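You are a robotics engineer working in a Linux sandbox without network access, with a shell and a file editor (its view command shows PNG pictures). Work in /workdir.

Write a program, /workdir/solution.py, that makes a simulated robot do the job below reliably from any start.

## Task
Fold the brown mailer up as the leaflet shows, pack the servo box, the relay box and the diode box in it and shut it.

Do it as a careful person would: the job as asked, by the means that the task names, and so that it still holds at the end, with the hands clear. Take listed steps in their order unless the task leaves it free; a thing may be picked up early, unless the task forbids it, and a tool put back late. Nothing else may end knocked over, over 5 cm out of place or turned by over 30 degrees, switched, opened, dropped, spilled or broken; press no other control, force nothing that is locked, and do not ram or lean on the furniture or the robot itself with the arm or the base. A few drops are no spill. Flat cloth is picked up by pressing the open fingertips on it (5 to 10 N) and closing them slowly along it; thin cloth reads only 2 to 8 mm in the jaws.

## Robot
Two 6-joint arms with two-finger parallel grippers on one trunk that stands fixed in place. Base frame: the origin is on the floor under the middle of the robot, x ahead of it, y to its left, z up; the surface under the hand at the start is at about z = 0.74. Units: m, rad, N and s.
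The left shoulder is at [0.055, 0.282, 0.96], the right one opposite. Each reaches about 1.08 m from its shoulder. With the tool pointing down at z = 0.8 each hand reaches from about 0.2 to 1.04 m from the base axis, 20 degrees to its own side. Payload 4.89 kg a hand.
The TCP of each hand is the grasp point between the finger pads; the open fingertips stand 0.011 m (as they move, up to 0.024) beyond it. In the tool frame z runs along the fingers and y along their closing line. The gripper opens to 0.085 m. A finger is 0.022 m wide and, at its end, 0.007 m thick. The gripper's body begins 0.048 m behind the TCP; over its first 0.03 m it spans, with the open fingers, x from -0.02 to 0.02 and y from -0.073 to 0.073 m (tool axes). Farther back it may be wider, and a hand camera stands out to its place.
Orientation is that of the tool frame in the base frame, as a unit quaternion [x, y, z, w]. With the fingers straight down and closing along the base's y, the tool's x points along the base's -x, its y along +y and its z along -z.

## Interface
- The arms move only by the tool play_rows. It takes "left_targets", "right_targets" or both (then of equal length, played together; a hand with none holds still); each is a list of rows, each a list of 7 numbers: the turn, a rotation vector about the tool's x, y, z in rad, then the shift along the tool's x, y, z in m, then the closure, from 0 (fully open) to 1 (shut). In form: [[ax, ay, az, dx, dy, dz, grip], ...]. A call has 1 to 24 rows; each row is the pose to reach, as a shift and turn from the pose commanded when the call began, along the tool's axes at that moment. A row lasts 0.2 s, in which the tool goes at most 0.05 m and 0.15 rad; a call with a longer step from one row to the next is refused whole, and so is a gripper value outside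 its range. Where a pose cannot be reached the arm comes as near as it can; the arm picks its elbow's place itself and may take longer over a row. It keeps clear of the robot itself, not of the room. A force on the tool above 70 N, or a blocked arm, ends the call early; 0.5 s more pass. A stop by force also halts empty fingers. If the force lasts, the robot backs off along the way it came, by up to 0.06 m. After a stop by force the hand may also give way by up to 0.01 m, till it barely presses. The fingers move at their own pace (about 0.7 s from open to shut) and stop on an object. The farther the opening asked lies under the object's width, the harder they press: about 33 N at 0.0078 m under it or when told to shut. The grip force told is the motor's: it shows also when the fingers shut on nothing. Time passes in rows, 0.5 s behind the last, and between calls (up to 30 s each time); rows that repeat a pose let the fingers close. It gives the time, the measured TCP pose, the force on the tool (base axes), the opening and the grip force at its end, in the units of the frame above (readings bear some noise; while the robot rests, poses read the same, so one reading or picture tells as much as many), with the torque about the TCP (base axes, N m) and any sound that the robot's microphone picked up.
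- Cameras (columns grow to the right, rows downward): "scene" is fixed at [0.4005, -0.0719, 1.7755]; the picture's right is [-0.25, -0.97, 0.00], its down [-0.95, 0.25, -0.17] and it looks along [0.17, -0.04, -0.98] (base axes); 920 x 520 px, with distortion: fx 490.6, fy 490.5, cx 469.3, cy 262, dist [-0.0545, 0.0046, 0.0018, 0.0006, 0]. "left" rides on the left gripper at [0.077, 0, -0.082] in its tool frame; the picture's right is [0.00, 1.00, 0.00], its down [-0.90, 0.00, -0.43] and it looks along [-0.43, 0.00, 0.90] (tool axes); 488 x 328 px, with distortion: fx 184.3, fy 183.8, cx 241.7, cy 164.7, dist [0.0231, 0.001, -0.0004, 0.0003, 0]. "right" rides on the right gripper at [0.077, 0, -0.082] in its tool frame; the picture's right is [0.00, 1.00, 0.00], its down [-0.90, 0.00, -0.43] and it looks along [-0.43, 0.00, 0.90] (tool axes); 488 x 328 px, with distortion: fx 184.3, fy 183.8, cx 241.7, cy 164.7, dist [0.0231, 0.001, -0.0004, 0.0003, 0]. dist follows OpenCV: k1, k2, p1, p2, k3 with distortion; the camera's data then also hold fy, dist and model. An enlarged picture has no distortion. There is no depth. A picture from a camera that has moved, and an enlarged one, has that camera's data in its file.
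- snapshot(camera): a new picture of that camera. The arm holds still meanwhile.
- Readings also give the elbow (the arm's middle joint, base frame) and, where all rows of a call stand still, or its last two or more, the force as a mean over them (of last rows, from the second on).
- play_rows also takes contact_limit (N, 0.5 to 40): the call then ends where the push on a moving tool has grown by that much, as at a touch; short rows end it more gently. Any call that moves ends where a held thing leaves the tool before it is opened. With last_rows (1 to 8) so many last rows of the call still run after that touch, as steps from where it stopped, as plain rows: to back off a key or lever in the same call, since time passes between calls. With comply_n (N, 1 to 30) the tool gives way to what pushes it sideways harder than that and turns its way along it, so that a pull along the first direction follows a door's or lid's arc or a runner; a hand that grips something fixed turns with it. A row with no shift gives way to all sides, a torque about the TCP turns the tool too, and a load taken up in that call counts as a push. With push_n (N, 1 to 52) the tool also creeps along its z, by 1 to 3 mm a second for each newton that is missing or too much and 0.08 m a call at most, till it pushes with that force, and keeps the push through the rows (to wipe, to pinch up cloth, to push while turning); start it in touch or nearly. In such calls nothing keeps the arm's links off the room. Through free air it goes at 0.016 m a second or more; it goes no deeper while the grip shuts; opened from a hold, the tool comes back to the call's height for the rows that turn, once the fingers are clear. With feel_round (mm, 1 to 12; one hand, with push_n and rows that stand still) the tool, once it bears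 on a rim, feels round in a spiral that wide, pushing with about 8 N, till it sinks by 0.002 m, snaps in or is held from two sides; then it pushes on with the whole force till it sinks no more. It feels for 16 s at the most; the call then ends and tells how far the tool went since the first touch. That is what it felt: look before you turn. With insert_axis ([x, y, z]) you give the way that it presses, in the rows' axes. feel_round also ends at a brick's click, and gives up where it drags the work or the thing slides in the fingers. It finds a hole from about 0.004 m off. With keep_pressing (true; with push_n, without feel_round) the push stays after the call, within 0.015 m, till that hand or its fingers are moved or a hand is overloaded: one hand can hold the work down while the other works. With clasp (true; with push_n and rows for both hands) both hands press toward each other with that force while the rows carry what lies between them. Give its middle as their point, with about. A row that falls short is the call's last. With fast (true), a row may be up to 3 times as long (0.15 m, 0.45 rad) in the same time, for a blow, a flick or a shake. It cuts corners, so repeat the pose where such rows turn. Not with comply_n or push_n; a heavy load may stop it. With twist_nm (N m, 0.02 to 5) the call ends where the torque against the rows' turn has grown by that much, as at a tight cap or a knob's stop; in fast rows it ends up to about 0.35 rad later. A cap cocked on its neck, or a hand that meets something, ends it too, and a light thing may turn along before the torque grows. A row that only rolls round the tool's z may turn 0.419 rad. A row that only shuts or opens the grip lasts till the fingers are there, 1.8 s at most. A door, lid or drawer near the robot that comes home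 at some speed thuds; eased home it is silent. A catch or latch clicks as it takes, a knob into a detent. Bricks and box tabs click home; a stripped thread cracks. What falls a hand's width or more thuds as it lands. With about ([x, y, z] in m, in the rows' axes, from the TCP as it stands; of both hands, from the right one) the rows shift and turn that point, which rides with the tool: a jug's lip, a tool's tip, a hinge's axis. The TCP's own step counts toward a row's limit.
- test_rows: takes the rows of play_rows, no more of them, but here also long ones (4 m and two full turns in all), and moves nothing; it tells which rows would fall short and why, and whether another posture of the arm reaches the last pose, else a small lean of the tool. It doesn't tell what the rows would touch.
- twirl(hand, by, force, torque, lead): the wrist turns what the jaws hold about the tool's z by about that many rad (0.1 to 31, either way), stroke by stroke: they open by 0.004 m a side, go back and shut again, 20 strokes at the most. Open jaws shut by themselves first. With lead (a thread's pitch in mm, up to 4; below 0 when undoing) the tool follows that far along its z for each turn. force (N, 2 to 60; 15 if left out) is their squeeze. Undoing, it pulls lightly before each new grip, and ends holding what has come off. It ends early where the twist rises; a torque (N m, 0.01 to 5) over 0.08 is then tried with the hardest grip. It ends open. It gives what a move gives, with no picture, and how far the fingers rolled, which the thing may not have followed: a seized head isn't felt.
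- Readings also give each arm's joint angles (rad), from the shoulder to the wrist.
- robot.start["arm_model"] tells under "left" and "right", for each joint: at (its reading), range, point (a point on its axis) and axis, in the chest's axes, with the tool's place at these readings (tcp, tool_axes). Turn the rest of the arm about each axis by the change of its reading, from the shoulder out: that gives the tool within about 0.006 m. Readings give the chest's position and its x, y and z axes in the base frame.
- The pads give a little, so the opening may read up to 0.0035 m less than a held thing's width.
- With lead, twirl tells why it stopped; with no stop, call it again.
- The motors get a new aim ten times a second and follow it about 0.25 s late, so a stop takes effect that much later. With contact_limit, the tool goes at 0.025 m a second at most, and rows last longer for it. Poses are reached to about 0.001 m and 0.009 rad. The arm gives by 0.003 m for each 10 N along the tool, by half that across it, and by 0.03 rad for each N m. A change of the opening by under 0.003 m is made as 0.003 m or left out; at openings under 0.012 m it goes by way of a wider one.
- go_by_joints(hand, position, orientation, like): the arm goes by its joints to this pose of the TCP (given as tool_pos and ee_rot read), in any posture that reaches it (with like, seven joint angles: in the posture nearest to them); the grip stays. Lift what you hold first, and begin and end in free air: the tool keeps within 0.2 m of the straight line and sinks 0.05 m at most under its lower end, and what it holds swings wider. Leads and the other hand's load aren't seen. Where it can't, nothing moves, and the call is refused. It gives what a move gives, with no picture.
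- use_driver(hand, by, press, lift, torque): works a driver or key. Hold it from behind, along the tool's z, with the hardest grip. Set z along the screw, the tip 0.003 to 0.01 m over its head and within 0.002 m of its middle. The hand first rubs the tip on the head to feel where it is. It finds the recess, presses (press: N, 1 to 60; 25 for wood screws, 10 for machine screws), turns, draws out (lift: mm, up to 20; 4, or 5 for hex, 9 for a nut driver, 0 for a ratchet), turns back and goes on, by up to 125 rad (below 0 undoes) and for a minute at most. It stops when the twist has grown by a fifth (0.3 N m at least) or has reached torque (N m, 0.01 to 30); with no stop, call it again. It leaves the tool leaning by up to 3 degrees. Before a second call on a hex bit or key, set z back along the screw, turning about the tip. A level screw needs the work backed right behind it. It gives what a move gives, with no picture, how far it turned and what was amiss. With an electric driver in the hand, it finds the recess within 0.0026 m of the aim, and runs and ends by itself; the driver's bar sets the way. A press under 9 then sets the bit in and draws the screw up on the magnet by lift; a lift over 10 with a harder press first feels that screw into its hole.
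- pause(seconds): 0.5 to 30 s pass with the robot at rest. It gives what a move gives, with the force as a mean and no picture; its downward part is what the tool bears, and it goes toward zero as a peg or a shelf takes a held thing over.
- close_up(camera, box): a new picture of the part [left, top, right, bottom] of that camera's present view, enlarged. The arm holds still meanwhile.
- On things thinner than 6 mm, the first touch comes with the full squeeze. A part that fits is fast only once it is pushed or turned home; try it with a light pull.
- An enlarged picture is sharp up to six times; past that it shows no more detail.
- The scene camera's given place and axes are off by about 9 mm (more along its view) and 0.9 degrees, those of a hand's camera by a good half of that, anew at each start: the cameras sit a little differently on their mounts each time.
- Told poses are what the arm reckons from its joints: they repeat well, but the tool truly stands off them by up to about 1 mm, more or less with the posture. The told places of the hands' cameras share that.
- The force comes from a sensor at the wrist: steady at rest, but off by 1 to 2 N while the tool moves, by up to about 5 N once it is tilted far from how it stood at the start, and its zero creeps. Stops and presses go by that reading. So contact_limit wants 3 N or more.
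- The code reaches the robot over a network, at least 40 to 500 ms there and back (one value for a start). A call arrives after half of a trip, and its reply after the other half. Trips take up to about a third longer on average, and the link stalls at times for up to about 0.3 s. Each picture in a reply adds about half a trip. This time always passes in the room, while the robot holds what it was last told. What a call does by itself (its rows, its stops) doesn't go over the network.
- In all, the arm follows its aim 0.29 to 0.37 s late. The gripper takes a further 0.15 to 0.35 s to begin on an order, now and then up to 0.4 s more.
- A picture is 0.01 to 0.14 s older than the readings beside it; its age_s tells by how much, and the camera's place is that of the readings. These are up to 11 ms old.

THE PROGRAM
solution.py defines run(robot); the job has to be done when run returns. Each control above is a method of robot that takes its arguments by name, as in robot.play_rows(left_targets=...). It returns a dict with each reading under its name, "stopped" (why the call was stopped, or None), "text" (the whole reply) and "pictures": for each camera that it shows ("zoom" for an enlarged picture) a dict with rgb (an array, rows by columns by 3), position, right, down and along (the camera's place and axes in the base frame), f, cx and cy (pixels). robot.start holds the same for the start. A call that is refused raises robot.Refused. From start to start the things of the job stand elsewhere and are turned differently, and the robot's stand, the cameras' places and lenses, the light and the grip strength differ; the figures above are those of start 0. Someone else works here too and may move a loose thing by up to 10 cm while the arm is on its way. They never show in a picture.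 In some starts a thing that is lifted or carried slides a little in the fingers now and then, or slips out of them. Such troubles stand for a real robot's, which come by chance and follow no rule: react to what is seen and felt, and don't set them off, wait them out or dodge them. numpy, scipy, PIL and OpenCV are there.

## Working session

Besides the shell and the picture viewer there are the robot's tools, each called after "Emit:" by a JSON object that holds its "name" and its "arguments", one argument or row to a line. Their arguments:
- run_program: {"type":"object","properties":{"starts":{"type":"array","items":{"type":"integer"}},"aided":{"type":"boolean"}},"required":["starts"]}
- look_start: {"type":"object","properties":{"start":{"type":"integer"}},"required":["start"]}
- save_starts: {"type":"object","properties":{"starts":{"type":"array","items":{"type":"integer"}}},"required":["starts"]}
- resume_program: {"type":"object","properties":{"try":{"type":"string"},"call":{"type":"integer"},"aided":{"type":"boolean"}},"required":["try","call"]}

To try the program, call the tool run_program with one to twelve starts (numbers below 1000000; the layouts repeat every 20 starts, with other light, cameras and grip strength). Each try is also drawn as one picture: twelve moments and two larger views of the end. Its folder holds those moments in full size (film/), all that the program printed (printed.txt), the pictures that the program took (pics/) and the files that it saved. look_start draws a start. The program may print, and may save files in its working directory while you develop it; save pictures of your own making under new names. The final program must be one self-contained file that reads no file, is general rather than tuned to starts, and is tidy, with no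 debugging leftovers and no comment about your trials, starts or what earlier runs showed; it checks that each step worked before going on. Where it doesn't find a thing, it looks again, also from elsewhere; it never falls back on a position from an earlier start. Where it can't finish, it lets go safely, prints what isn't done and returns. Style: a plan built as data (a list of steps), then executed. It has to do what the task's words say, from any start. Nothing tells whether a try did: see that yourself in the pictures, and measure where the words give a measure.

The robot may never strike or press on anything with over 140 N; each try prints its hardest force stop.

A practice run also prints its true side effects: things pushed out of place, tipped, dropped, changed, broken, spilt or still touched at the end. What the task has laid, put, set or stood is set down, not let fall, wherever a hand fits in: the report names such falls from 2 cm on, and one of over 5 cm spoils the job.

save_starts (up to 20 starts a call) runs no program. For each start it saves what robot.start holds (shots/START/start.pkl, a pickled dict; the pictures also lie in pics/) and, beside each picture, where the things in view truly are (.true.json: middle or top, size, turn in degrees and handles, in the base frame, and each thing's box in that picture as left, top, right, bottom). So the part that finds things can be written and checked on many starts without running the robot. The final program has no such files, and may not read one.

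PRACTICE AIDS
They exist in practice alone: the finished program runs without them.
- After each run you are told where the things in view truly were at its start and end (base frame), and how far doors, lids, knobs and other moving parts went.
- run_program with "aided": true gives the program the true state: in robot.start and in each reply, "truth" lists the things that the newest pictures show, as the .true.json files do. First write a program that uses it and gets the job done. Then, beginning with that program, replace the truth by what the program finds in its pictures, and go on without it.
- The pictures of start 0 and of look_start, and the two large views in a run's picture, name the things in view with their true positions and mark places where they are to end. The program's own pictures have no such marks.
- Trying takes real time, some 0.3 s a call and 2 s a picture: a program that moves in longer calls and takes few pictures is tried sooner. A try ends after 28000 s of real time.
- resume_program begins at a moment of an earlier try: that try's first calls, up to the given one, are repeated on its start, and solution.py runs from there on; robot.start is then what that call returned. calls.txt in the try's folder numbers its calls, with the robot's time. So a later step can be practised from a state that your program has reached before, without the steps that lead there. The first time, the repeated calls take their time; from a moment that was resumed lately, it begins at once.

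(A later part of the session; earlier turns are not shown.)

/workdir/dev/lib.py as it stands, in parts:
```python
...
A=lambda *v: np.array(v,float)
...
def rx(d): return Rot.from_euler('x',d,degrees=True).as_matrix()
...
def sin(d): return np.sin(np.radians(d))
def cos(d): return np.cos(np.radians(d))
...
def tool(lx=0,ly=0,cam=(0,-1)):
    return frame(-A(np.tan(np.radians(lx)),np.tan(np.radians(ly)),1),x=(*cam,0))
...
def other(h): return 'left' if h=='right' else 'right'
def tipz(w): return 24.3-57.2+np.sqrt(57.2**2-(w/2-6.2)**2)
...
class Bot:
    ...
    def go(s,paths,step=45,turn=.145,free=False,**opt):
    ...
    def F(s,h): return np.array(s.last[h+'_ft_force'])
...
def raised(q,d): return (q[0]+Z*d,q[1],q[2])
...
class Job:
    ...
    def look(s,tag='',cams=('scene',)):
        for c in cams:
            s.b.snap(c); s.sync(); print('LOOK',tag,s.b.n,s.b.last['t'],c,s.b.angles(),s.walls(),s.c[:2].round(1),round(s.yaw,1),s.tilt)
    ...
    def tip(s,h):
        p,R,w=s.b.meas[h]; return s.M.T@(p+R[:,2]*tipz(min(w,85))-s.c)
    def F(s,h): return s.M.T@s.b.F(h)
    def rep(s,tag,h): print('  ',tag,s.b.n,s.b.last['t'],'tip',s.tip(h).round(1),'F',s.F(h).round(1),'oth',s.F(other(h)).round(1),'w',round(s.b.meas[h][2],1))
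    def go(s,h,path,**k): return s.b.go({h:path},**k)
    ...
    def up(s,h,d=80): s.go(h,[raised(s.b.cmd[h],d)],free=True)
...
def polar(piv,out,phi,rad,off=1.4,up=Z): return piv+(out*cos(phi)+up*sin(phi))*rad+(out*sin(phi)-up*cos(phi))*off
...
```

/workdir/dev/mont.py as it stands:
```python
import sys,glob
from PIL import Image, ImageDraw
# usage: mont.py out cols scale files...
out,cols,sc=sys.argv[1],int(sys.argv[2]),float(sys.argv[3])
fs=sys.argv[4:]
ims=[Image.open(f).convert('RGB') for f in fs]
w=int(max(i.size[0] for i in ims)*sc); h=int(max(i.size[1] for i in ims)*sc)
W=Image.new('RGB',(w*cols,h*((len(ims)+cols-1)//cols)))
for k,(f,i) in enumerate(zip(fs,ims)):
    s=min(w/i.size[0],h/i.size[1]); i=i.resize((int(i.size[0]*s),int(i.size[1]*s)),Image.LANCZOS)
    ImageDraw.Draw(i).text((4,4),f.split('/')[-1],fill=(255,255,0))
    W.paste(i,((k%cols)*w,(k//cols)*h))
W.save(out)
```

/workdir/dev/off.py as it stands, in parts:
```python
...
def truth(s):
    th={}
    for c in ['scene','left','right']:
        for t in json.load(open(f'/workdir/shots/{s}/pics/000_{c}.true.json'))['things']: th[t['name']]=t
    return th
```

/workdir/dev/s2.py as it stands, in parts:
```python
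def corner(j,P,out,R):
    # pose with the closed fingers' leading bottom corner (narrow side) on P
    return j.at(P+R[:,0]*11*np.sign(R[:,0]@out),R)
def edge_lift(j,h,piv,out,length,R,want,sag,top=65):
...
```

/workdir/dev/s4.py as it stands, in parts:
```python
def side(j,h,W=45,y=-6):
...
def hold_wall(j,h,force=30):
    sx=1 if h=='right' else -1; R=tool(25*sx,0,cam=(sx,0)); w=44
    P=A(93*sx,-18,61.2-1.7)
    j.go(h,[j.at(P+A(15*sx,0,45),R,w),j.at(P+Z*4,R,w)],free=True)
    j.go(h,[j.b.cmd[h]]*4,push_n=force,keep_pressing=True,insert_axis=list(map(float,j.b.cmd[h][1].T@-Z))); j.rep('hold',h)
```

```bash
cd /workdir; for f in s1 s2 s3 s4 e6; do echo "#### $f"; cat dev/$f.py; done; cat dev/mk.sh; cat dev/model.py
```

```text
#### s1
def park(j,name,spot,h='right'):
    b=j.b; t=b.truth[name]; c=np.array(t['centre'])*1000; R=rz(wrap(t['yaw']-90,180))@DOWN
    g=pose(A(c[0],c[1],c[2]-6),R,38)
    j.go(h,[raised(jaws(g,65),120),jaws(g,65)]); j.go(h,[jaws(g,28)]); print(name,b.meas[h][2])
    q=pose(A(*spot,TABLE+5),DOWN,38)
    j.go(h,[raised(jaws(g,28),40),raised(jaws(q,28),40),jaws(q,28)]); j.go(h,[jaws(q,55)]); j.go(h,[raised(jaws(q,55),100)],free=True)
GRIPS=[(180,0),(-180,0),(0,-85),(0,240),(100,165),(-100,165),(108,80),(-108,80),(108,-80),(-108,-80),(0,165),(118,0),(-118,0)]
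def slide(j,goal,yaw,force=6,step=20):
    b=j.b; turn=wrap(yaw-j.yaw); n=max(1,np.ceil(abs(turn)/75)); y1=j.yaw+turn/n
    mid=A(0,55,0); m0=j.c+j.M@mid; m1=A(*goal,TABLE)+rz(yaw)@mid
    def where(P,f): return m0+(m1-m0)*f+rz(j.yaw+turn/n*f)@(A(*P,0)-mid)
    def score(P,Q): return min(min((where(P,f)-where(Q,f))[1],260) for f in (0,.5,1))-.3*np.linalg.norm((A(*P,0)+A(*Q,0))/2-mid)
    P,Q=max(((P,Q) for P in GRIPS for Q in GRIPS),key=lambda pq:score(*pq)); pts=dict(left=P,right=Q); c0,y0=j.c,j.yaw
    Rs=dict(left=tool(0,12,cam=(-1,0)),right=tool(0,-12,cam=(-1,0))); z={h:2.8+1.5 for h in HANDS}
    at=lambda h,f,dz=0: pose(where(pts[h],f)+Z*(z[h]+dz),Rs[h])
    b.go({h:[at(h,0,100),at(h,0,6)] for h in HANDS},free=True); F0={h:b.F(h)[2] for h in HANDS}
    for h in HANDS: z[h]-=1.5
    for k in range(3):
        b.go({h:[at(h,0)]*2 for h in HANDS},step=5); miss={h:force-(b.F(h)[2]-F0[h]) for h in HANDS}
        for h in HANDS: z[h]-=.42*miss[h]
        if max(map(abs,miss.values()))<3: break
    b.go({h:[at(h,f) for f in np.linspace(0,1,5)] for h in HANDS},step=step); print('  F',b.F('left'),b.F('right'))
    b.go({h:[at(h,1,6),at(h,1,150)] for h in HANDS},free=True)
    j.look('slid',['left']); print('  want',(m1-m0)[:2].round(1),round(y1-y0,1),'got',(j.c+j.M@mid-m0)[:2].round(1),round(j.yaw-y0,1))
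def prepare(j,goal=(430,0)):
    j.away('left','right'); j.look('start')
    for k,n in enumerate(('relay box','diode box','servo box')): park(j,n,(430,-380-100*k))
    for k in range(5):
        slide(j,goal,-90)
        if abs(wrap(j.yaw+90))<4 and np.linalg.norm(j.c[:2]-goal)<12: break
#### s2
def corner(j,P,out,R):
    # pose with the closed fingers' leading bottom corner (narrow side) on P
    return j.at(P+R[:,0]*11*np.sign(R[:,0]@out),R)
def edge_lift(j,h,piv,out,length,R,want,sag,top=65):
    def at(phi,rad,dz): return corner(j,polar(piv,out,phi,rad)+Z*dz,out,R)
    j.go(h,[at(0,length+8,100),at(0,length+8,5)],free=True); F0=j.F(h); dz=-1.
    for k in range(3):
        j.go(h,[at(0,length+8,dz)],step=4); f=(j.F(h)-F0)[2]
        if f>1.5: break
        dz-=1.2
    z0=j.tip(h)[2]; dz+=(f-1)*.35; rad=length-want*.5
    for k in range(3):
        j.go(h,[at(0,rad,dz)],step=4); f=(j.F(h)-F0); f=f@out-.5*max(f[2],0); j.rep('edge',h)
        if f>want-1: break
        rad-=np.clip((want-f)*.6,.8,3)
    j.go(h,[at(p,rad-np.interp(p,*sag),z0) for p in np.linspace(0,top,14)[1:]],step=6 if length<100 else 12); j.rep('lift',h)
def front_wall(j):
    j.hold('left',(15,25,2.8),tool(-35,15))
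    h='right'; R=tool()
    edge_lift(j,h,A(25,-54,1.4),-Y,57.3,R,10,([0,40,65],[0,0,-2]))
    P=lambda phi,rad,x=25: corner(j,polar(A(x,-54,1.4),-Y,phi,rad),-Y,R)
    j.go(h,[P(78,51),P(90,49,30),P(105,48,38),P(120,48,46)],step=8); j.rep(120,h); j.look('120',['left'])
    j.go(h,[P(90,48,46),P(60,50,46),P(45,70,46),raised(P(45,70,46),50)],step=20,free=True); j.look('FW',['left'])
def break_back(j,top=55):
    b=j.b; h='right'; j.up('left',60)
    j.hold('left',(-5,82,2.8),tool(-35,10),force=20)
    hinge=A(0,54,1.4)
    def P(psi,w,dy=0):
        f=hinge+rx(-psi)@A(40,-108+dy,0); turn=rx(-psi*.55)
        return j.at(f+turn@A(0,0,34),turn@tool(cam=(1,0)),w)
    j.go(h,[raised(P(0,70,-8),60),P(0,70,-8)]); j.go(h,[P(0,50,-4),P(0,30),P(0,30),P(0,0)]); j.go(h,[P(0,0)]*2); j.rep('pinch',h)
    j.go(h,[P(p,0) for p in np.linspace(0,top,7)[1:]],step=12); j.rep('top',h); j.look('top',['left'])
    j.go(h,[P(p,0) for p in np.linspace(top,28,4)[1:]],step=15)
    j.go('left',[j.at((-60,70,90),tool(-35,10)),j.at((-145,0,110),tool(-30,0,cam=(-1,0)),85)],free=True)
    j.go(h,[P(p,0) for p in (20,10,1)],step=15); j.rep('down',h)
    j.hold('left',(-145,0,2.8),tool(-30,0,cam=(-1,0)),w=85,up=30)
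    j.go(h,[jaws(b.cmd[h],70)]); j.up(h,100); j.look('broken',['left'])
def sink(j,h,path,z,limit=45):
    # follow path(z) downward until the measured tip is at z
    zc=j.tip(h)[2]
    for k in range(5):
        miss=j.tip(h)[2]-z
        if miss<1 or j.F(h)[2]>limit: break
        zc-=min(12,miss*1.4); j.go(h,[path(max(z,j.tip(h)[2]-12),zc)],step=3); j.rep('sink',h); j.look('',[other(h)])
def back_wall(j,rest):
    h='right'; piv=A(-20,54,1.4)
    P=lambda phi,rad,d: corner(j,polar(piv,Y,phi,rad)-Z*d,Y,tool())
    j.go(h,[P(rest+25,235,0),P(rest,228,0),P(rest,228,24)],free=True); j.go(h,[P(rest,212,20)],step=8); j.rep('touch',h)
    j.go(h,[P(p,212,20) for p in np.linspace(rest,50,6)]+[P(p,212,25) for p in range(60,91,10)]+[P(p,187,0) for p in range(100,141,10)],step=25); j.rep(140,h); j.look('140',['left'])
    j.go(h,[P(p,187,0) for p in range(130,69,-10)]+[P(60,200,0),P(60,250,0)],step=35,free=True); j.look('rest',['left'])
    def Q(phi,x,lean,roll,r=46): return j.at(*touch(polar(A(x,54,1.4),Y,phi,r),Y*sin(phi)-Z*cos(phi),aim(65,lean,roll)))
    j.go(h,[j.at((100,190,190),aim(65,30,-80)),j.at((100,140,70),aim(65,58,-80)),Q(50,66,58,-80)],free=True)
    j.go(h,[Q(70,66,58,-80),Q(80,64,55,-80),Q(90,62,52,-80),Q(100,58,46,-82),Q(110,54,40,-85),Q(122,47,30,-88,48),Q(135,40,20,-90,50)],step=10); j.rep(135,h)
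    sink(j,h,lambda z,zc: j.at((36,21+(z-12)*.25,zc),aim(65,20,-90)),13)
    j.go(h,[Q(135,45,20,-90),Q(110,55,40,-85),Q(90,62,52,-80),Q(65,66,58,-80),j.at((150,110,80),aim(65,50,-80))],step=20,free=True); j.look('BW',['left'])
def front_over(j):
    h='right'; R=tool(0,-15)
    P=lambda phi,rad: corner(j,polar(A(30,-54,1.4),-Y,phi,rad),-Y,R)
    j.go(h,[j.at((200,60,110),tool(20,10)),j.at((170,-60,110),tool()),j.at((30,-120,90),tool()),j.at((30,-125,30),tool())],free=True)
    j.go(h,[j.at((30,-100,32),tool()),P(80,48),P(95,48),P(110,50),P(125,52),P(135,53)],step=10); j.rep(135,h)
    sink(j,h,lambda z,zc: j.at((30,-13-(z-12)*.35,zc),R),12)
    j.go(h,[P(140,52),P(115,50),P(95,50),P(75,55),raised(P(75,55),50)],step=20,free=True); j.look('FW',['left'])
#### s3
EARS={1:[(-65,40,45,8,18),(-37,40,45,5,18),(0,38,48,0,16),(45,38,45,-5,14),(90,38,38,-15,14),(120,40,30,-22,15),(170,42,28,-24,15)],
     -1:[(-65,38,0,0,30),(-30,38,10,0,28),(0,38,25,0,22),(45,38,35,0,15),(90,30,40,0,13),(120,32,40,-3,13),(170,42,42,8,14)]}
def ear(j,h,sy,top=168):
    sx=1 if h=='right' else -1; K=np.array(EARS[sy],float); out=X*sx; inn=-Y*sy
    def Q(th,dr=0):
        r,lx,ly,z=[np.interp(th,K[:,0],K[:,i]) for i in (1,2,3,4)]
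        R=tool(sx*lx,ly); p,_=touch(polar(A(85*sx,54*sy,z),out,th,r+dr,up=inn),out*sin(th)-inn*cos(th),R); p[2]=z
        return j.at(p,R)
    q=Q(-65)
    if sy>0:
        pre=(q[0]+j.M@A(45*sx,25*sy,15),q[1],0.); j.go(h,[j.at((210*sx,-40,100),tool(sx*20,0)),j.at((200*sx,110,80),tool(sx*45,8)),pre,q],free=True)
    else: j.go(h,[raised(q,60),q],free=True)
    j.go(h,[Q(t) for t in np.arange(-45,91,15)],step=12); j.rep(90,h); j.look('90',[other(h)])
    j.go(h,[Q(t) for t in np.linspace(105,top,5)],step=10); j.rep(top,h); j.look('top',[other(h)])
    q=Q(70); j.go(h,[Q(t) for t in (135,110,90,70)]+[(q[0]+j.M@A(50*sx,0,45),q[1],0.)],step=20,free=True); j.look('rest',[other(h)])
def square_back(j,h):
    sx=1 if h=='right' else -1; piv=A(20*sx,54,1.4)
    P=lambda phi,rad: corner(j,polar(piv,Y,phi,rad),Y,tool())
    j.go(h,[j.at((200*sx,0,130),tool(15*sx,0)),j.at((160*sx,60,250),tool()),raised(P(65,200),60),P(65,200)],free=True)
    j.go(h,[P(80,190),P(90,190),P(102,190)],step=15); j.rep('sq',h); j.look('',[other(h)])
    j.go(h,[P(75,190),raised(P(75,190),60),j.at((160*sx,60,250),tool()),j.at((200*sx,0,130),tool(15*sx,0))],free=True); j.look('',[other(h)])
#### s4
def side(j,h,W=45,y=-6):
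    sx=1 if h=='right' else -1; out=X*sx
    j.go(h,[j.at((190*sx,0,100),tool(sx*15,0,cam=(sx,-1)))],free=True)
    edge_lift(j,h,A(88*sx,y,1.4),out,122,tool(cam=(sx,0)),6,([0,15,30,65],[0,1,1,2.75]))
    def N(x,z,a=0): return j.at((sx*x,y,z),tool(0,-8,cam=(sx*cos(a),-sin(a))))
    j.go(h,[N(125,108),N(105,108),N(85,105),N(68,94,30),N(56,78,70),N(49,66,90)],step=8); j.rep('over',h); j.look('',[h])
    def C(x,z,w=W,l=0): return j.at((sx*(x+w/2*cos(l)),y,z+w/2*sin(l)),tool(-l*sx,-8),w)
    for path in ([C(49,66,15),C(49,66,30),C(50,66),C(50,45),C(51,28)],[C(58,24,38,4),C(66,22,31,8),C(73,21,24,8),C(77,21,19,8)],[C(79.5,21,15,8)],[C(79.5,21,10,8)],[C(79.5,14,10,8)]):
        for k in range(2):
            if not j.go(h,path+path[-1:],step=5)['stopped']: break
        j.rep('roll',h); j.look('',[h])
    j.go(h,[C(71,20,31,8)]*4); j.look('open',[h]); j.go(h,[C(71,100,31,0)],free=True); j.look('done',[h])
def hold_wall(j,h,force=30):
    sx=1 if h=='right' else -1; R=tool(25*sx,0,cam=(sx,0)); w=44
    P=A(93*sx,-18,61.2-1.7)
    j.go(h,[j.at(P+A(15*sx,0,45),R,w),j.at(P+Z*4,R,w)],free=True)
    j.go(h,[j.b.cmd[h]]*4,push_n=force,keep_pressing=True,insert_axis=list(map(float,j.b.cmd[h][1].T@-Z))); j.rep('hold',h)
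#### e6
def run(robot):
    j=Job(robot); b=j.b; j.up('right',75); j.go('right',[j.at((130,-30,120),tool(20,-5,cam=(1,-1)))]); hold_wall(j,'right'); j.look('',['left'])
    j.up('left',70); j.go('left',[j.at((-200,-20,100),tool(-20,0,cam=(-1,-1)))],free=True)
    ear(j,'left',1); ear(j,'left',-1); side(j,'left'); j.go('left',[j.at((-130,-30,120),tool(-20,-5,cam=(-1,-1)))]); hold_wall(j,'left'); j.look('',['left','scene'])
#!/bin/bash
cd /workdir; cat dev/lib.py "$@" > solution.py; python3 -m py_compile solution.py
def mirrored(half): return half+[(-x,y) for x,y in half[::-1]]
def make_panels():
    P={'base':(None,None,None,mirrored([(88,-54),(88,54)])),
       'FW':('base',(0,-54),(0,-1),mirrored([(0,-101.3),(7,-104.2),(10,-111.3),(85,-111.3),(85,-54)])[:-1]),
       'BW':('base',(0,54),(0,1),mirrored([(85,54),(85,112)])),
       'LID':('BW',(0,112),(0,1),mirrored([(77,112),(77,216.6)])),
       'TF':('LID',(0,216.6),(0,1),mirrored([(70,216.6),(70,248),(64,262),(50,267.8)]))}
    for n,s in (('L',-1),('R',1)):
        m=lambda pts: [(s*x,y) for x,y in pts]; ear=[(85,57),(134.5,57),(134.5,95),(110,109),(85,109)]
        P[n+'FE']=('FW',(s*85,0),(s,0),m([(x,-y) for x,y in ear])); P[n+'BE']=('BW',(s*85,0),(s,0),m(ear))
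        P[n+'OW']=('base',(s*88,0),(s,0),m([(88,-55.5),(146.4,-55.5),(146.4,55.5),(88,55.5)]))
        P[n+'WT']=(n+'OW',(s*146.4,0),(s,0),m([(146.4,-52),(153.3,-52),(153.3,52),(146.4,52)]))
        P[n+'IW']=(n+'WT',(s*153.3,0),(s,0),m([(153.3,-51),(210,-48),(210,48),(153.3,51)]))
        P[n+'LW']=('LID',(s*77,0),(s,0),m([(77,114),(85,114.5),(100,124),(115,142),(126,160),(126,194),(77,210)]))
    return P
PANELS=make_panels()
def place(name,ang):
    """(R,t): flat-blank coordinates of a panel -> mailer frame"""
    parent,piv,out,_=PANELS[name]
    if parent is None: return np.eye(3),np.zeros(3)
    R,t=place(parent,ang); p=A(*piv,1.4); Q=rot(np.cross(A(*out,0),Z),ang.get(name,0))
    return R@Q,t+R@(p-Q@p)
```

```bash
cd /workdir; ls runs/029_start16 runs/029_start16/pics runs/029_start16/film; cat runs/029_start16/printed.txt | tail -90
```

```text
runs/029_start16:
calls.txt
film
film.png
pics
printed.txt
solution.py

runs/029_start16/film:
00_258s.png
01_272s.png
02_272s.png
03_287s.png
04_303s.png
05_303s.png
06_324s.png
07_324s.png
08_341s.png
09_344s.png
10_344s.png
11_344s.png

runs/029_start16/pics:
219_left.json
219_left.png
224_left.json
224_left.png
230_right.json
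230_right.png
232_right.json
232_right.png
234_right.json
234_right.png
238_right.json
238_right.png
240_right.json
240_right.png
242_right.json
242_right.png
250_left.json
250_left.png
252_left.json
252_left.png
254_left.json
254_left.png
256_left.json
256_left.png
258_left.json
258_left.png
260_left.json
260_left.png
262_left.json
262_left.png
264_left.json
264_left.png
269_left.json
269_left.png
270_scene.json
270_scene.png
   hold 4 279.6 tip [ 92.8 -17.3  57.3] F [ 1.3 -2.7 29.4] oth [ 3.3 -0.3 25.4] w 46.4
LOOK  5 279.6 left FW=88 LBE=-22 LFE=-41 RBE=90 RFE=90 RIW=99 ROW=90 RWT=80 bw~87 fw~89 [450.2   1.1] -85.5 0
   drift 6 left [-0.3 -0.9 -9. ]
   90 9 290.7 tip [-92.9  22.   14.3] F [ 1.9  2.  -0.1] oth [ 0.7 -1.5 29. ] w 0.0
LOOK 90 10 290.7 right BW=89 LBE=88 LFE=-41 RBE=90 RFE=90 RIW=99 ROW=90 RWT=80 bw~90 fw~88 [451.    1.1] -85.3 0
   168 11 293.5 tip [-47.9  32.   15.4] F [ 2.8  1.  -0.1] oth [ 1.1 -1.3 29.7] w 0.0
LOOK top 12 293.5 right BW=89 FW=88 LBE=164 RBE=90 RFE=90 RIW=99 ROW=90 RWT=80 bw~90 fw~88 [451.    1.2] -85.3 0
LOOK rest 14 296.4 right FW=88 LBE=85 LFE=-41 RBE=90 RFE=90 RIW=99 ROW=90 RWT=80 bw~88 fw~87 [450.9   1.1] -85.5 0
   90 16 302.7 tip [-91.9 -23.6  13.3] F [ 1.2 -0.1 -0.4] oth [ 1.1 -0.7 29.3] w 0.0
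LOOK 90 17 302.7 right FW=89 LBE=85 LFE=88 RBE=90 RFE=90 RIW=99 ROW=90 RWT=80 bw~88 fw~89 [450.9   1.1] -85.5 0
   168 18 305.1 tip [-48.  -33.2  13.8] F [ 1.4  1.5 -0.9] oth [ 1.5 -0.8 29.1] w 0.0
LOOK top 19 305.1 right BW=89 FW=89 LBE=85 LFE=168 RBE=90 RFE=90 RIW=99 ROW=90 RWT=80 bw~88 fw~90 [451.    1.2] -85.3 0
LOOK rest 21 307.8 right FW=89 LBE=85 LFE=86 RBE=90 RFE=90 RIW=99 ROW=90 RWT=80 bw~88 fw~89 [450.9   1.1] -85.5 0
   edge 25 315.0 tip [-219.8   -6.     0.3] F [-5.8  0.3  3.3] oth [ 1.6 -0.8 28.4] w 0.0
   lift 26 318.4 tip [-149.6   -6.5  106.6] F [0.1 0.8 0.7] oth [ 2.  -0.5 28.3] w 0.0
   over 27 323.6 tip [-49.2  -5.8  66.2] F [0.9 0.4 1.1] oth [ 2.  -0.6 28.6] w 0.0
LOOK  28 323.6 left BW=89 FW=89 LBE=85 LFE=86 LOW=6 RFE=90 RIW=99 ROW=90 RWT=80 bw~88 fw~89 [451.4   1.2] -85.1 0
   roll 29 327.6 tip [-73.4  -6.4  27.9] F [1.1 1.1 1.1] oth [ 1.8 -0.4 28.3] w 45.2
LOOK  30 327.6 left BW=89 FW=89 LBE=85 LFE=86 LOW=6 RIW=99 ROW=90 RWT=80 bw~88 fw~89 [451.4   1.2] -85.1 0
   roll 31 329.5 tip [-85.9  -5.6  22.3] F [1.4 1.  0.1] oth [ 1.6 -0.4 28.3] w 18.8
LOOK  32 329.5 left BW=89 FW=89 LBE=84 LFE=86 LOW=6 RIW=99 ROW=90 RWT=80 bw~88 fw~89 [451.4   1.2] -85.1 0
   roll 33 331.4 tip [-86.8  -5.7  22.5] F [1.7 0.9 0. ] oth [ 2.  -0.4 28.3] w 14.8
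LOOK  34 331.4 left BW=89 FW=89 LBE=84 LFE=86 LOW=6 RIW=99 ROW=90 RWT=80 bw~88 fw~89 [451.4   1.2] -85.1 0
   roll 35 332.7 tip [-84.3  -5.9  21.8] F [0.5 0.6 0.7] oth [ 1.6 -0.6 28.3] w 9.6
LOOK  36 332.7 left BW=89 FW=89 LBE=84 LFE=91 LOW=6 RIW=99 ROW=90 RWT=80 bw~88 fw~89 [451.4   1.2] -85.1 0
   roll 37 334.1 tip [-84.4  -6.2  14.7] F [1.  1.  1.1] oth [ 1.8 -0.4 28.1] w 9.6
LOOK  38 334.1 left BW=89 FW=89 LBE=84 LFE=92 LOW=6 RIW=99 ROW=90 RWT=80 bw~88 fw~89 [451.6   1.2] -85.1 0
LOOK open 40 335.8 left BW=89 FW=89 LBE=84 LFE=86 LOW=6 RIW=99 ROW=90 RWT=80 bw~88 fw~89 [451.6   1.2] -85.1 0
LOOK done 42 337.0 left FW=89 LBE=84 LFE=86 LOW=6 RFE=90 RIW=99 ROW=90 RWT=80 bw~89 fw~89 [451.7   1.1] -85.2 0
   SHORT 45 left [  0.7   0.4 -20.5] [0.215, 0.316, 0.0, 2.393, 2.845, 1.15, -1.243]
   hold 45 343.7 tip [-92.8 -17.7  43.1] F [-0.7  0.9  1. ] oth [ 1.7 -0.  29. ] w 44.4
LOOK  46 343.7 left LBE=86 LFE=110 LOW=6 RFE=90 RIW=99 ROW=90 RWT=80 bw~89 fw~91 [451.7   2. ] -85.1 0
LOOK  47 343.7 scene LBE=86 LFE=110 LOW=6 RFE=90 RIW=99 ROW=90 RWT=80 bw~89 fw~91 [451.7   2. ] -85.1 0
```

View /workdir/v/leaf.png

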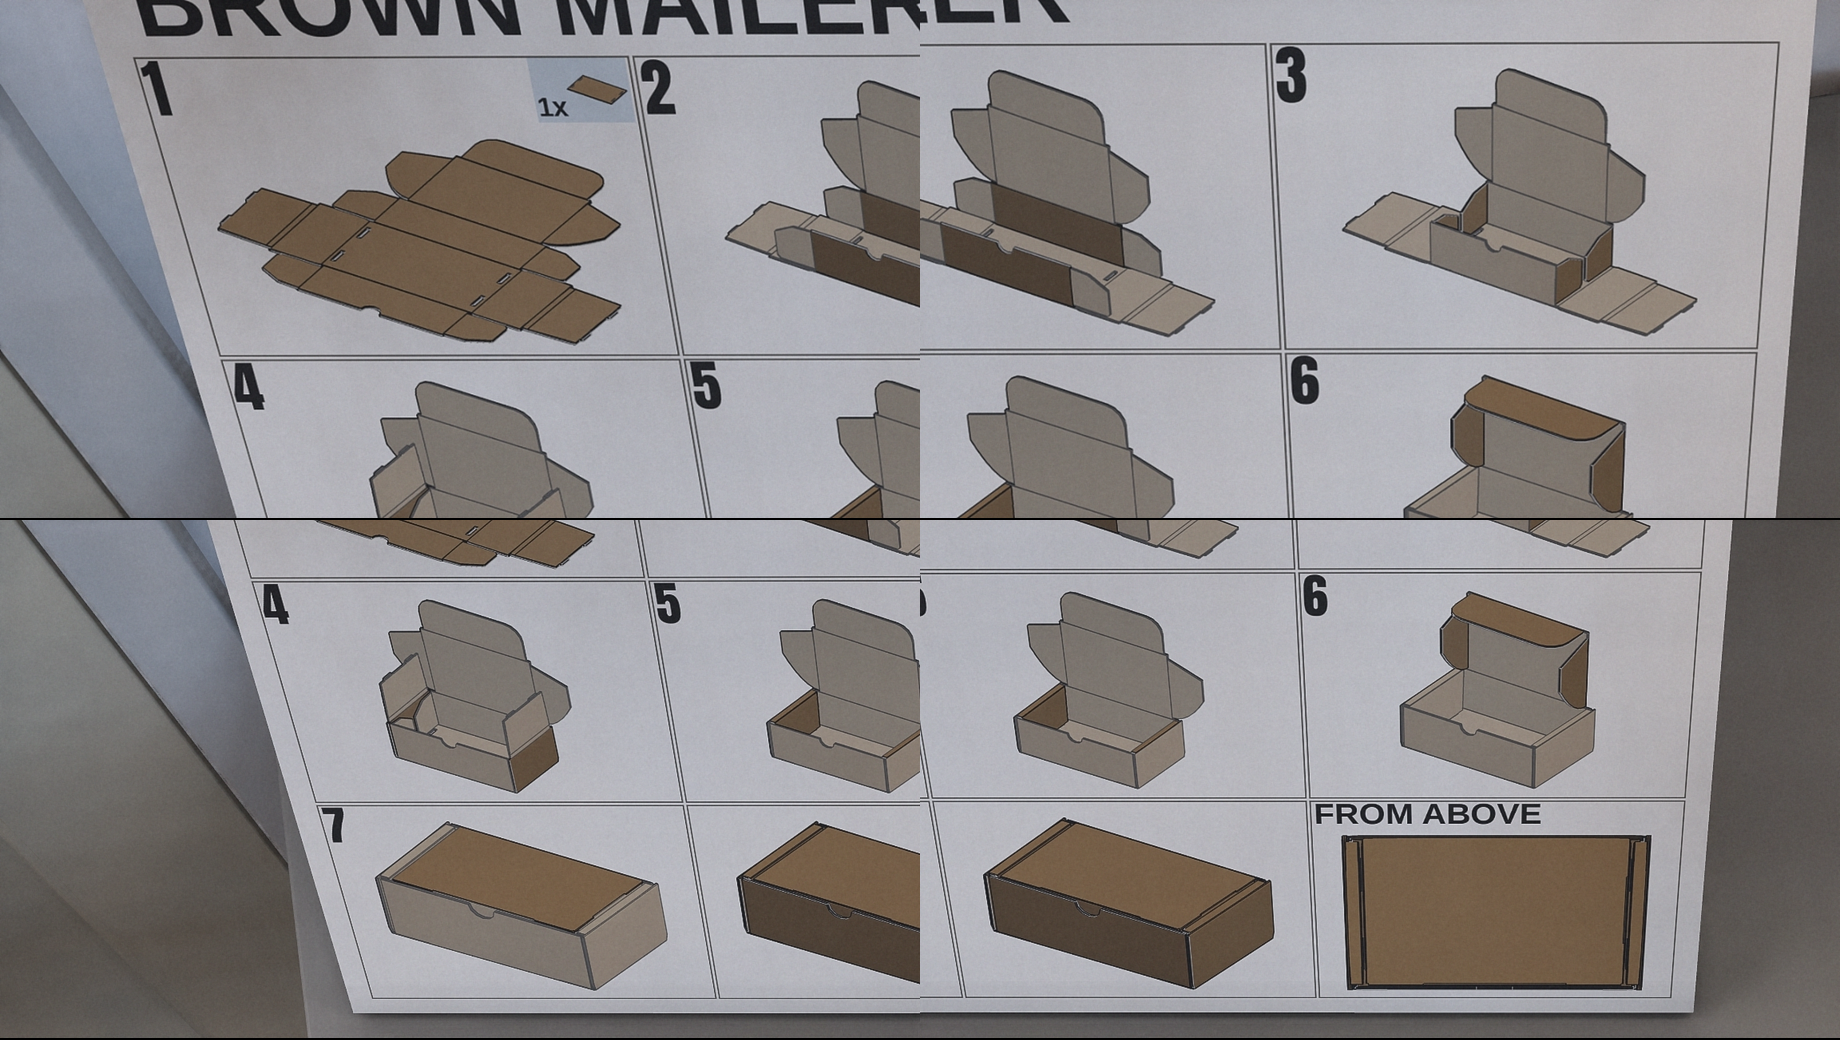

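View /workdir/start0/pics/000_scene.png

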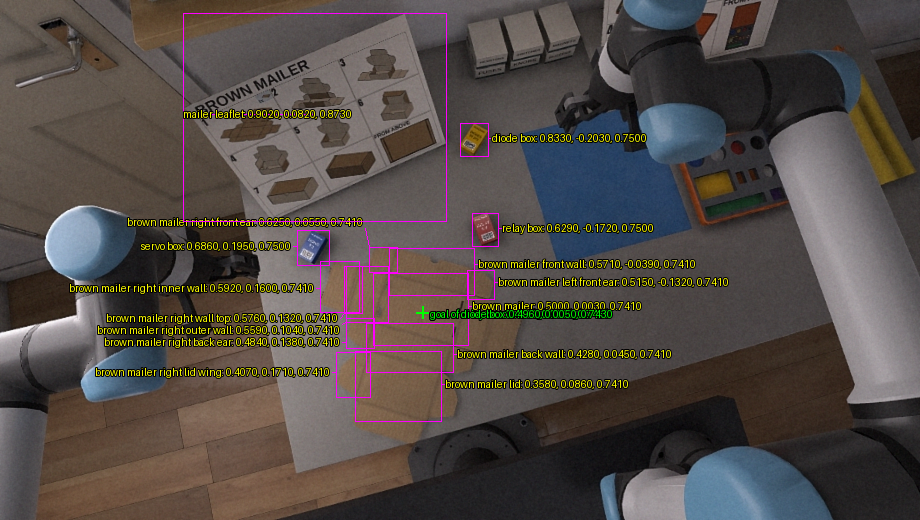

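```bash
cd /workdir; cat runs/029_start16/calls.txt | sed -n 195,255p | cut -c1-200; python3 dev/mont.py v/m.png 2 1 runs/029_start16/film/04_303s.png runs/029_start16/film/06_324s.png runs/029_start16/pics/242_right.png runs/029_start16/pics/250_left.png
```

```text
195 302.8 s snapshot
196 305.1 s play_rows
197 305.2 s snapshot
198 307.8 s play_rows
199 307.8 s snapshot
200 310.0 s play_rows
201 312.6 s play_rows
202 313.7 s play_rows
203 315.0 s play_rows
204 318.4 s play_rows
205 323.6 s play_rows
206 323.6 s snapshot
207 327.6 s play_rows
208 327.7 s snapshot
209 329.5 s play_rows
210 329.5 s snapshot
211 331.4 s play_rows
212 331.5 s snapshot
213 332.7 s play_rows
214 332.7 s snapshot
215 334.1 s play_rows
216 334.2 s snapshot
217 335.8 s play_rows
218 335.8 s snapshot
219 337.0 s play_rows
220 337.1 s snapshot
221 339.1 s play_rows
222 341.2 s play_rows
223 343.7 s play_rows
224 343.7 s snapshot
225 343.8 s snapshot
```

View /workdir/v/m.png

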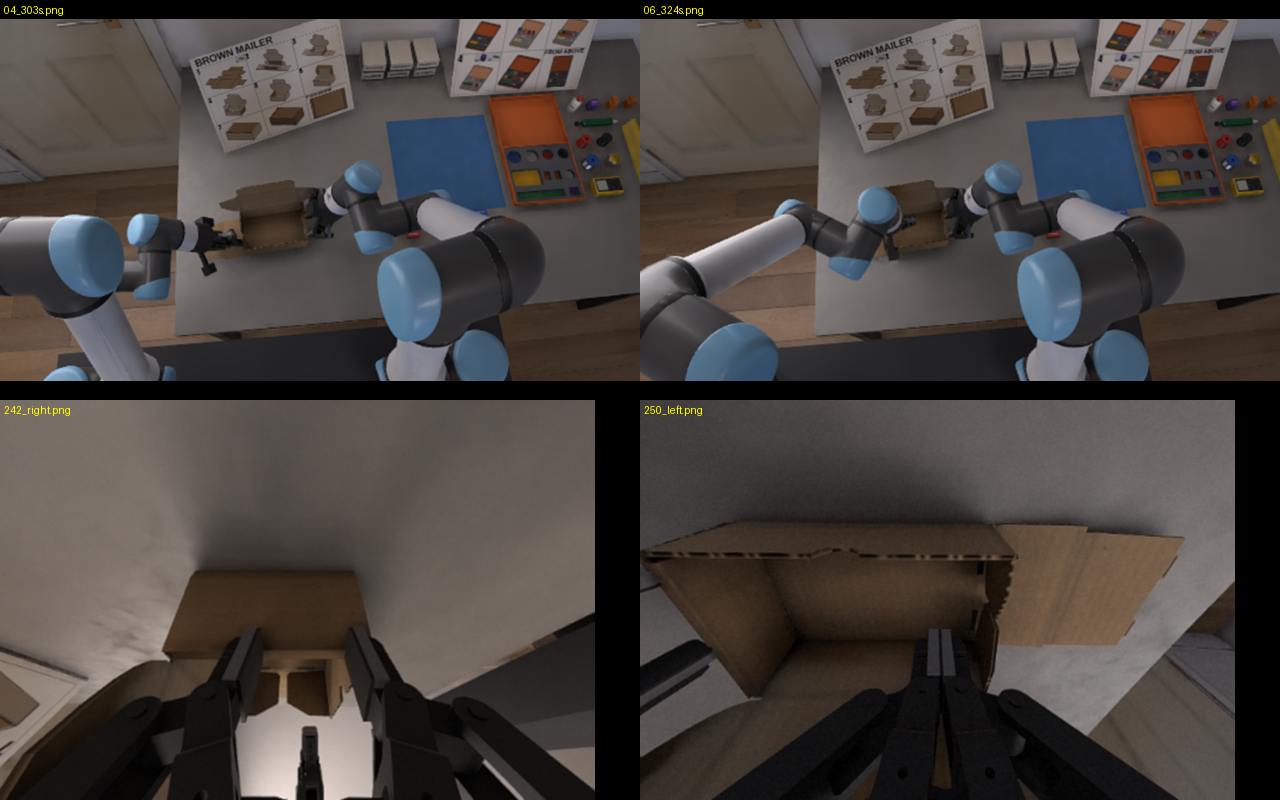

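```bash
cd /workdir; cat > dev/e7.py <<'EOF'
def run(robot):
    j=Job(robot); b=j.b; h='left'; sx=-1; out=X*sx; y=-6
    piv=A(88*sx,y,1.4); R=tool(cam=(sx,0)); length=122
    j.go(h,[j.at((190*sx,0,100),tool(sx*15,0,cam=(sx,-1)))],free=True)
    def at(phi,rad,dz): return corner(j,polar(piv,out,phi,rad)+Z*dz,out,R)
    j.go(h,[at(0,length+8,100),at(0,length+8,5)],free=True); F0=j.F(h); dz=-1.; j.look('',[h]); j.rep('zero',h)
    for k in range(3):
        j.go(h,[at(0,length+8,dz)],step=4); f=(j.F(h)-F0)[2]
        if f>1.5: break
        dz-=1.2
    z0=j.tip(h)[2]; dz+=(f-1)*.35; rad=length-3
    j.go(h,[at(0,rad,dz)],step=4); j.rep('edge',h)
    for p in (3,7,12,17,22,27,33,40):
        j.go(h,[at(p,rad-np.interp(p,[0,15,30,65],[0,1,1,2.75]),z0)],step=12); j.rep(p,h); j.look('',[h])
        print({k:(t['now'],np.round(j.M.T@(np.array(t['pivot'])*1000-j.c),1).tolist()) for k,t in b.truth.items() if k in('left outer wall','left wall top','left inner wall')})
EOF
dev/mk.sh dev/s1.py dev/s2.py dev/s3.py dev/s4.py dev/e7.py
```

```text
(no output)
```

Emit:
{"name": "resume_program", "arguments": {
  "try": "029_start16",
  "call": 199,
  "aided": true
}}

```text
start 16: the program ran to its end; ended at 324 s after 21 calls; force stops 0; side effects: mailer right side is still touched; mailer right roll is still touched; mailer left inner is still touched; picture: runs/030_start16/film.png
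truly, at the start (base frame, m): brown mailer middle [0.403, -0.027, 0.741], turned -130.0 degrees; servo box middle [0.584, 0.199, 0.75], turned -93.0 degrees; brown mailer inside top [0.406, -0.029, 0.743], turned -130.0 degrees; relay box middle [0.402, -0.273, 0.75], turned 152.0 degrees; diode box middle [0.574, -0.308, 0.75], turned 114.0 degrees; brown mailer left inner wall middle [0.519, 0.114, 0.741], turned to 0.0 degrees (shut 90.0, open 0.0); brown mailer left wall top middle [0.498, 0.089, 0.741], turned to 0.0 degrees (shut 90.0, open 0.0); brown mailer left outer wall middle [0.478, 0.064, 0.741], turned to -0.0 degrees (shut 90.0, open 0.0); brown mailer left back ear middle [0.535, 0.005, 0.741], turned to 0.0 degrees (shut 90.0, open 0.0); brown mailer left front ear middle [0.409, 0.109, 0.741], turned to -0.0 degrees (shut 90.0, open 0.0); brown mailer right lid wing middle [0.468, -0.207, 0.741], turned to 0.0 degrees (shut 90.0, open 0.0); brown mailer left lid wing middle [0.593, -0.056, 0.741], turned to 0.0 degrees (shut 90.0, open 0.0); brown mailer tuck flap middle [0.59, -0.181, 0.741], turned to -0.0 degrees (shut 90.0, open 0.0); brown mailer back wall middle [0.467, -0.079, 0.741], turned to -0.0 degrees (shut 90.0, open 0.0); brown mailer lid middle [0.53, -0.131, 0.741], turned to -0.0 degrees (shut 90.0, open 0.0); mailer leaflet middle [0.839, -0.036, 0.873], turned -69.0 degrees
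truly, at the end (base frame, m): brown mailer middle [0.451, 0.001, 0.741], turned -85.0 degrees; servo box middle [0.428, -0.579, 0.75], turned -90.0 degrees; brown mailer inside top [0.455, 0.001, 0.743], turned -85.0 degrees; relay box middle [0.429, -0.38, 0.75], turned 90.0 degrees; brown mailer right wall top middle [0.458, -0.083, 0.8], turned to 79.9 degrees (shut 90.0, open 0.0); brown mailer right outer wall middle [0.459, -0.087, 0.771], turned to 90.4 degrees (shut 90.0, open 0.0); brown mailer right inner wall middle [0.458, -0.08, 0.772], turned to 99.2 degrees (shut 90.0, open 0.0); brown mailer left inner wall middle [0.438, 0.163, 0.795], turned to 12.6 degrees (shut 90.0, open 0.0); brown mailer right lid wing middle [0.514, -0.092, 0.853], turned to 0.5 degrees (shut 90.0, open 0.0); brown mailer left wall top middle [0.44, 0.143, 0.77], turned to 13.7 degrees (shut 90.0, open 0.0); brown mailer left lid wing middle [0.498, 0.103, 0.853], turned to 0.5 degrees (shut 90.0, open 0.0); brown mailer left outer wall middle [0.442, 0.115, 0.755], turned to 27.2 degrees (shut 90.0, open 0.0); brown mailer front wall middle [0.397, -0.003, 0.77], turned to 88.9 degrees (shut 90.0, open 0.0); brown mailer left front ear middle [0.414, 0.085, 0.77], turned to 86.3 degrees (shut 90.0, open 0.0); brown mailer left back ear middle [0.475, 0.09, 0.77], turned to 84.6 degrees (shut 90.0, open 0.0); brown mailer lid middle [0.506, 0.006, 0.852], turned to 1.0 degrees (shut 90.0, open 0.0)
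truly, parts that move: brown mailer left inner wall turns from 90 (shut) to 0 (open) degrees: 0 at the start, 0 to 12.6 on the way, 12.6 at the end; brown mailer left wall top turns from 90 (shut) to 0 (open) degrees: 0 at the start, -1.1 to 13.7 on the way, 13.7 at the end; brown mailer left outer wall turns from 90 (shut) to 0 (open) degrees: -0 at the start, -0.1 to 27.2 on the way, 27.2 at the end; brown mailer left back ear turns from 90 (shut) to 0 (open) degrees: 0 at the start, -21.8 to 164.2 on the way, 84.6 at the end; brown mailer left front ear turns from 90 (shut) to 0 (open) degrees: -0 at the start, -41.2 to 168.1 on the way, 86.3 at the end; brown mailer right lid wing turns from 90 (shut) to 0 (open) degrees: 0 at the start, 0 to 0.5 on the way, 0.5 at the end; brown mailer left lid wing turns from 90 (shut) to 0 (open) degrees: 0 at the start, 0 to 0.5 on the way, 0.5 at the end; brown mailer tuck flap turns from 90 (shut) to 0 (open) degrees: -0 at the start, -0 to 1.3 on the way, 1.3 at the end
1, 3.0]), 'left wall top': (0.9, [-146.2, 0.6, 3.0]), 'left outer wall': (1.5, [-88.1, -0.1, 2.0])}
   7 8 317.0 tip [-218.8   -5.8   13.6] F [-4.8 -0.   0.2] oth [ 2.2 -0.7 28.7] w 0.0
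LOOK  9 317.0 left BW=89 FW=89 LBE=85 LFE=86 LIW=3 LOW=4 LWT=3 ROW=90 RWT=80 bw~88 fw~89 [451.2   1.2] -85.4 0
{'left inner wall': (2.9, [-153.3, 0.1, 6.0]), 'left wall top': (3.2, [-146.2, 0.6, 5.0]), 'left outer wall': (3.5, [-88.1, -0.1, 2.0])}
   12 10 318.0 tip [-216.9   -5.8   23.7] F [-3.7  0.7  0.8] oth [ 2.6 -0.5 28.6] w 0.0
LOOK  11 318.0 left BW=89 FW=89 LBE=85 LFE=86 LIW=6 LOW=6 LWT=6 ROW=90 RWT=80 bw~88 fw~89 [451.2   1.2] -85.4 0
{'left inner wall': (5.7, [-152.3, 0.1, 8.0]), 'left wall top': (6.2, [-146.2, 0.6, 7.0]), 'left outer wall': (5.5, [-88.1, -0.1, 2.0])}
   17 12 319.1 tip [-213.6   -5.8   34.1] F [-4.2 -0.6  1.6] oth [ 2.2 -0.9 28.2] w 0.0
LOOK  13 319.1 left BW=89 FW=89 LBE=85 LFE=86 LIW=9 LOW=7 LWT=10 ROW=90 RWT=80 bw~89 fw~89 [451.4   1. ] -85.3 0
{'left inner wall': (9.2, [-152.5, 0.1, 11.0]), 'left wall top': (9.8, [-146.4, 0.6, 9.0]), 'left outer wall': (7.3, [-88.3, -0.1, 2.0])}
   22 14 320.1 tip [-210.3   -5.8   43.6] F [-2.6  0.8  0.7] oth [ 2.5 -0.7 28.4] w 0.0
LOOK  15 320.1 left BW=89 FW=89 LBE=85 LFE=86 LIW=10 LOW=11 LWT=11 ROW=90 RWT=80 bw~89 fw~89 [451.4   1. ] -85.3 0
{'left inner wall': (10.5, [-151.5, 0.0, 15.0]), 'left wall top': (11.2, [-145.4, 0.5, 12.0]), 'left outer wall': (10.7, [-88.3, -0.1, 2.0])}
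   27 16 321.1 tip [-205.7   -5.9   52.9] F [-2.5  0.5  0.8] oth [ 2.6 -0.7 28.8] w 0.0
LOOK  17 321.1 left BW=89 FW=89 LBE=85 LFE=86 LIW=11 LOW=15 LWT=12 ROW=90 RWT=80 bw~89 fw~89 [451.4   1. ] -85.3 0
{'left inner wall': (11.3, [-150.5, -0.0, 19.0]), 'left wall top': (12.4, [-144.4, 0.5, 16.0]), 'left outer wall': (14.8, [-88.3, -0.1, 2.0])}
   33 18 322.4 tip [-199.6   -6.    63.8] F [-2.3  0.3  1. ] oth [ 2.4 -0.6 28.4] w 0.0
LOOK  19 322.4 left BW=89 FW=89 LBE=85 LFE=86 LIW=12 LOW=20 LWT=13 ROW=90 RWT=80 bw~89 fw~89 [451.4   1. ] -85.3 0
{'left inner wall': (11.9, [-148.5, -0.2, 25.0]), 'left wall top': (13.0, [-142.5, 0.3, 22.0]), 'left outer wall': (20.3, [-88.3, -0.1, 2.0])}
   40 20 323.6 tip [-190.2   -5.4   75.9] F [-1.7  1.1  0.9] oth [ 2.7 -0.6 28.4] w 0.0
LOOK  21 323.6 left BW=89 FW=89 LBE=85 LFE=86 LIW=13 LOW=27 LWT=14 RIW=99 ROW=90 RWT=80 bw~89 fw~88 [451.6   1. ] -85.3 0
{'left inner wall': (12.6, [-145.5, 0.3, 32.0]), 'left wall top': (13.7, [-140.5, -0.1, 28.0]), 'left outer wall': (27.2, [-88.3, -0.3, 2.0])}
```

```bash
cd /workdir; python3 - <<'EOF'
s=open('dev/s4.py').read()
s=s.replace("""    edge_lift(j,h,A(88*sx,y,1.4),out,122,tool(cam=(sx,0)),6,([0,15,30,65],[0,1,1,2.75]))
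""","""    piv=A(88*sx,y,1.4); R=tool(cam=(sx,0))
    edge_lift(j,h,piv,out,122,R,5,([0,15,30,65],[0,1,1,2.75]),top=36)
    E=lambda phi,rad,d=0: corner(j,polar(piv,out,phi,rad)-Z*d,out,R)
    j.go(h,[E(25,121),E(15,123),E(12,130),E(1,130)],step=12); j.look('set',[h])
    j.go(h,[E(1,119)]+[E(p,119-np.interp(p,[5,20,65],[0,1.5,3]),np.interp(p,[5,40,65],[8,8,0])) for p in range(5,66,5)],step=8); j.rep('lift2',h); j.look('',[h])
""")
open('dev/s4.py','w').write(s)
s=open('dev/s2.py').read()
s=s.replace("step=6 if length<100 else 12","step=6")
open('dev/s2.py','w').write(s)
EOF
cat > dev/s5.py <<'EOF'
HINGE=A(0,55,59.4)
def upv(a): return A(0,-sin(a),cos(a))
def break_tuck(j,h,back=-55,lean=50):
    sx=1 if h=='right' else -1
    def P(lam,om,w,d=20): return j.at(HINGE+X*20*sx+104.6*upv(lam)+(d+24.3-tipz(w))*upv(om),rx(om)@tool(cam=(sx,0)),w)
    j.go(h,[raised(P(0,0,60),60),P(0,0,60)],free=True); j.go(h,[P(0,0,20),P(0,0,0),P(0,0,0),P(0,0,0)]); j.rep('pinch',h)
    j.go(h,[P(back*f,lean*f,0) for f in np.linspace(0,1,9)[1:]],step=15); j.rep('bent',h); j.look('',[other(h),'scene'])
    j.go(h,[P(back+(-24-back)*f,lean+(28-lean)*f,0) for f in np.linspace(0,1,5)[1:]],step=15); j.rep('rest',h)
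    j.go(h,[P(-24,28,60)]*4+[P(-24,28,60,80)],free=True); j.look('tuck',[h,'scene'])
EOF
cat > dev/e7.py <<'EOF'
def run(robot):
    j=Job(robot); b=j.b
    side(j,'left'); j.go('left',[j.at((-130,-30,120),tool(-20,-5,cam=(-1,-1)))]); hold_wall(j,'left'); j.look('',['left'])
    j.up('right',60); j.go('right',[j.at((150,0,270),tool(cam=(1,0)),60)],free=True)
    break_tuck(j,'right')
EOF
dev/mk.sh dev/s1.py dev/s2.py dev/s3.py dev/s4.py dev/s5.py dev/e7.py
```

```text
(no output)
```

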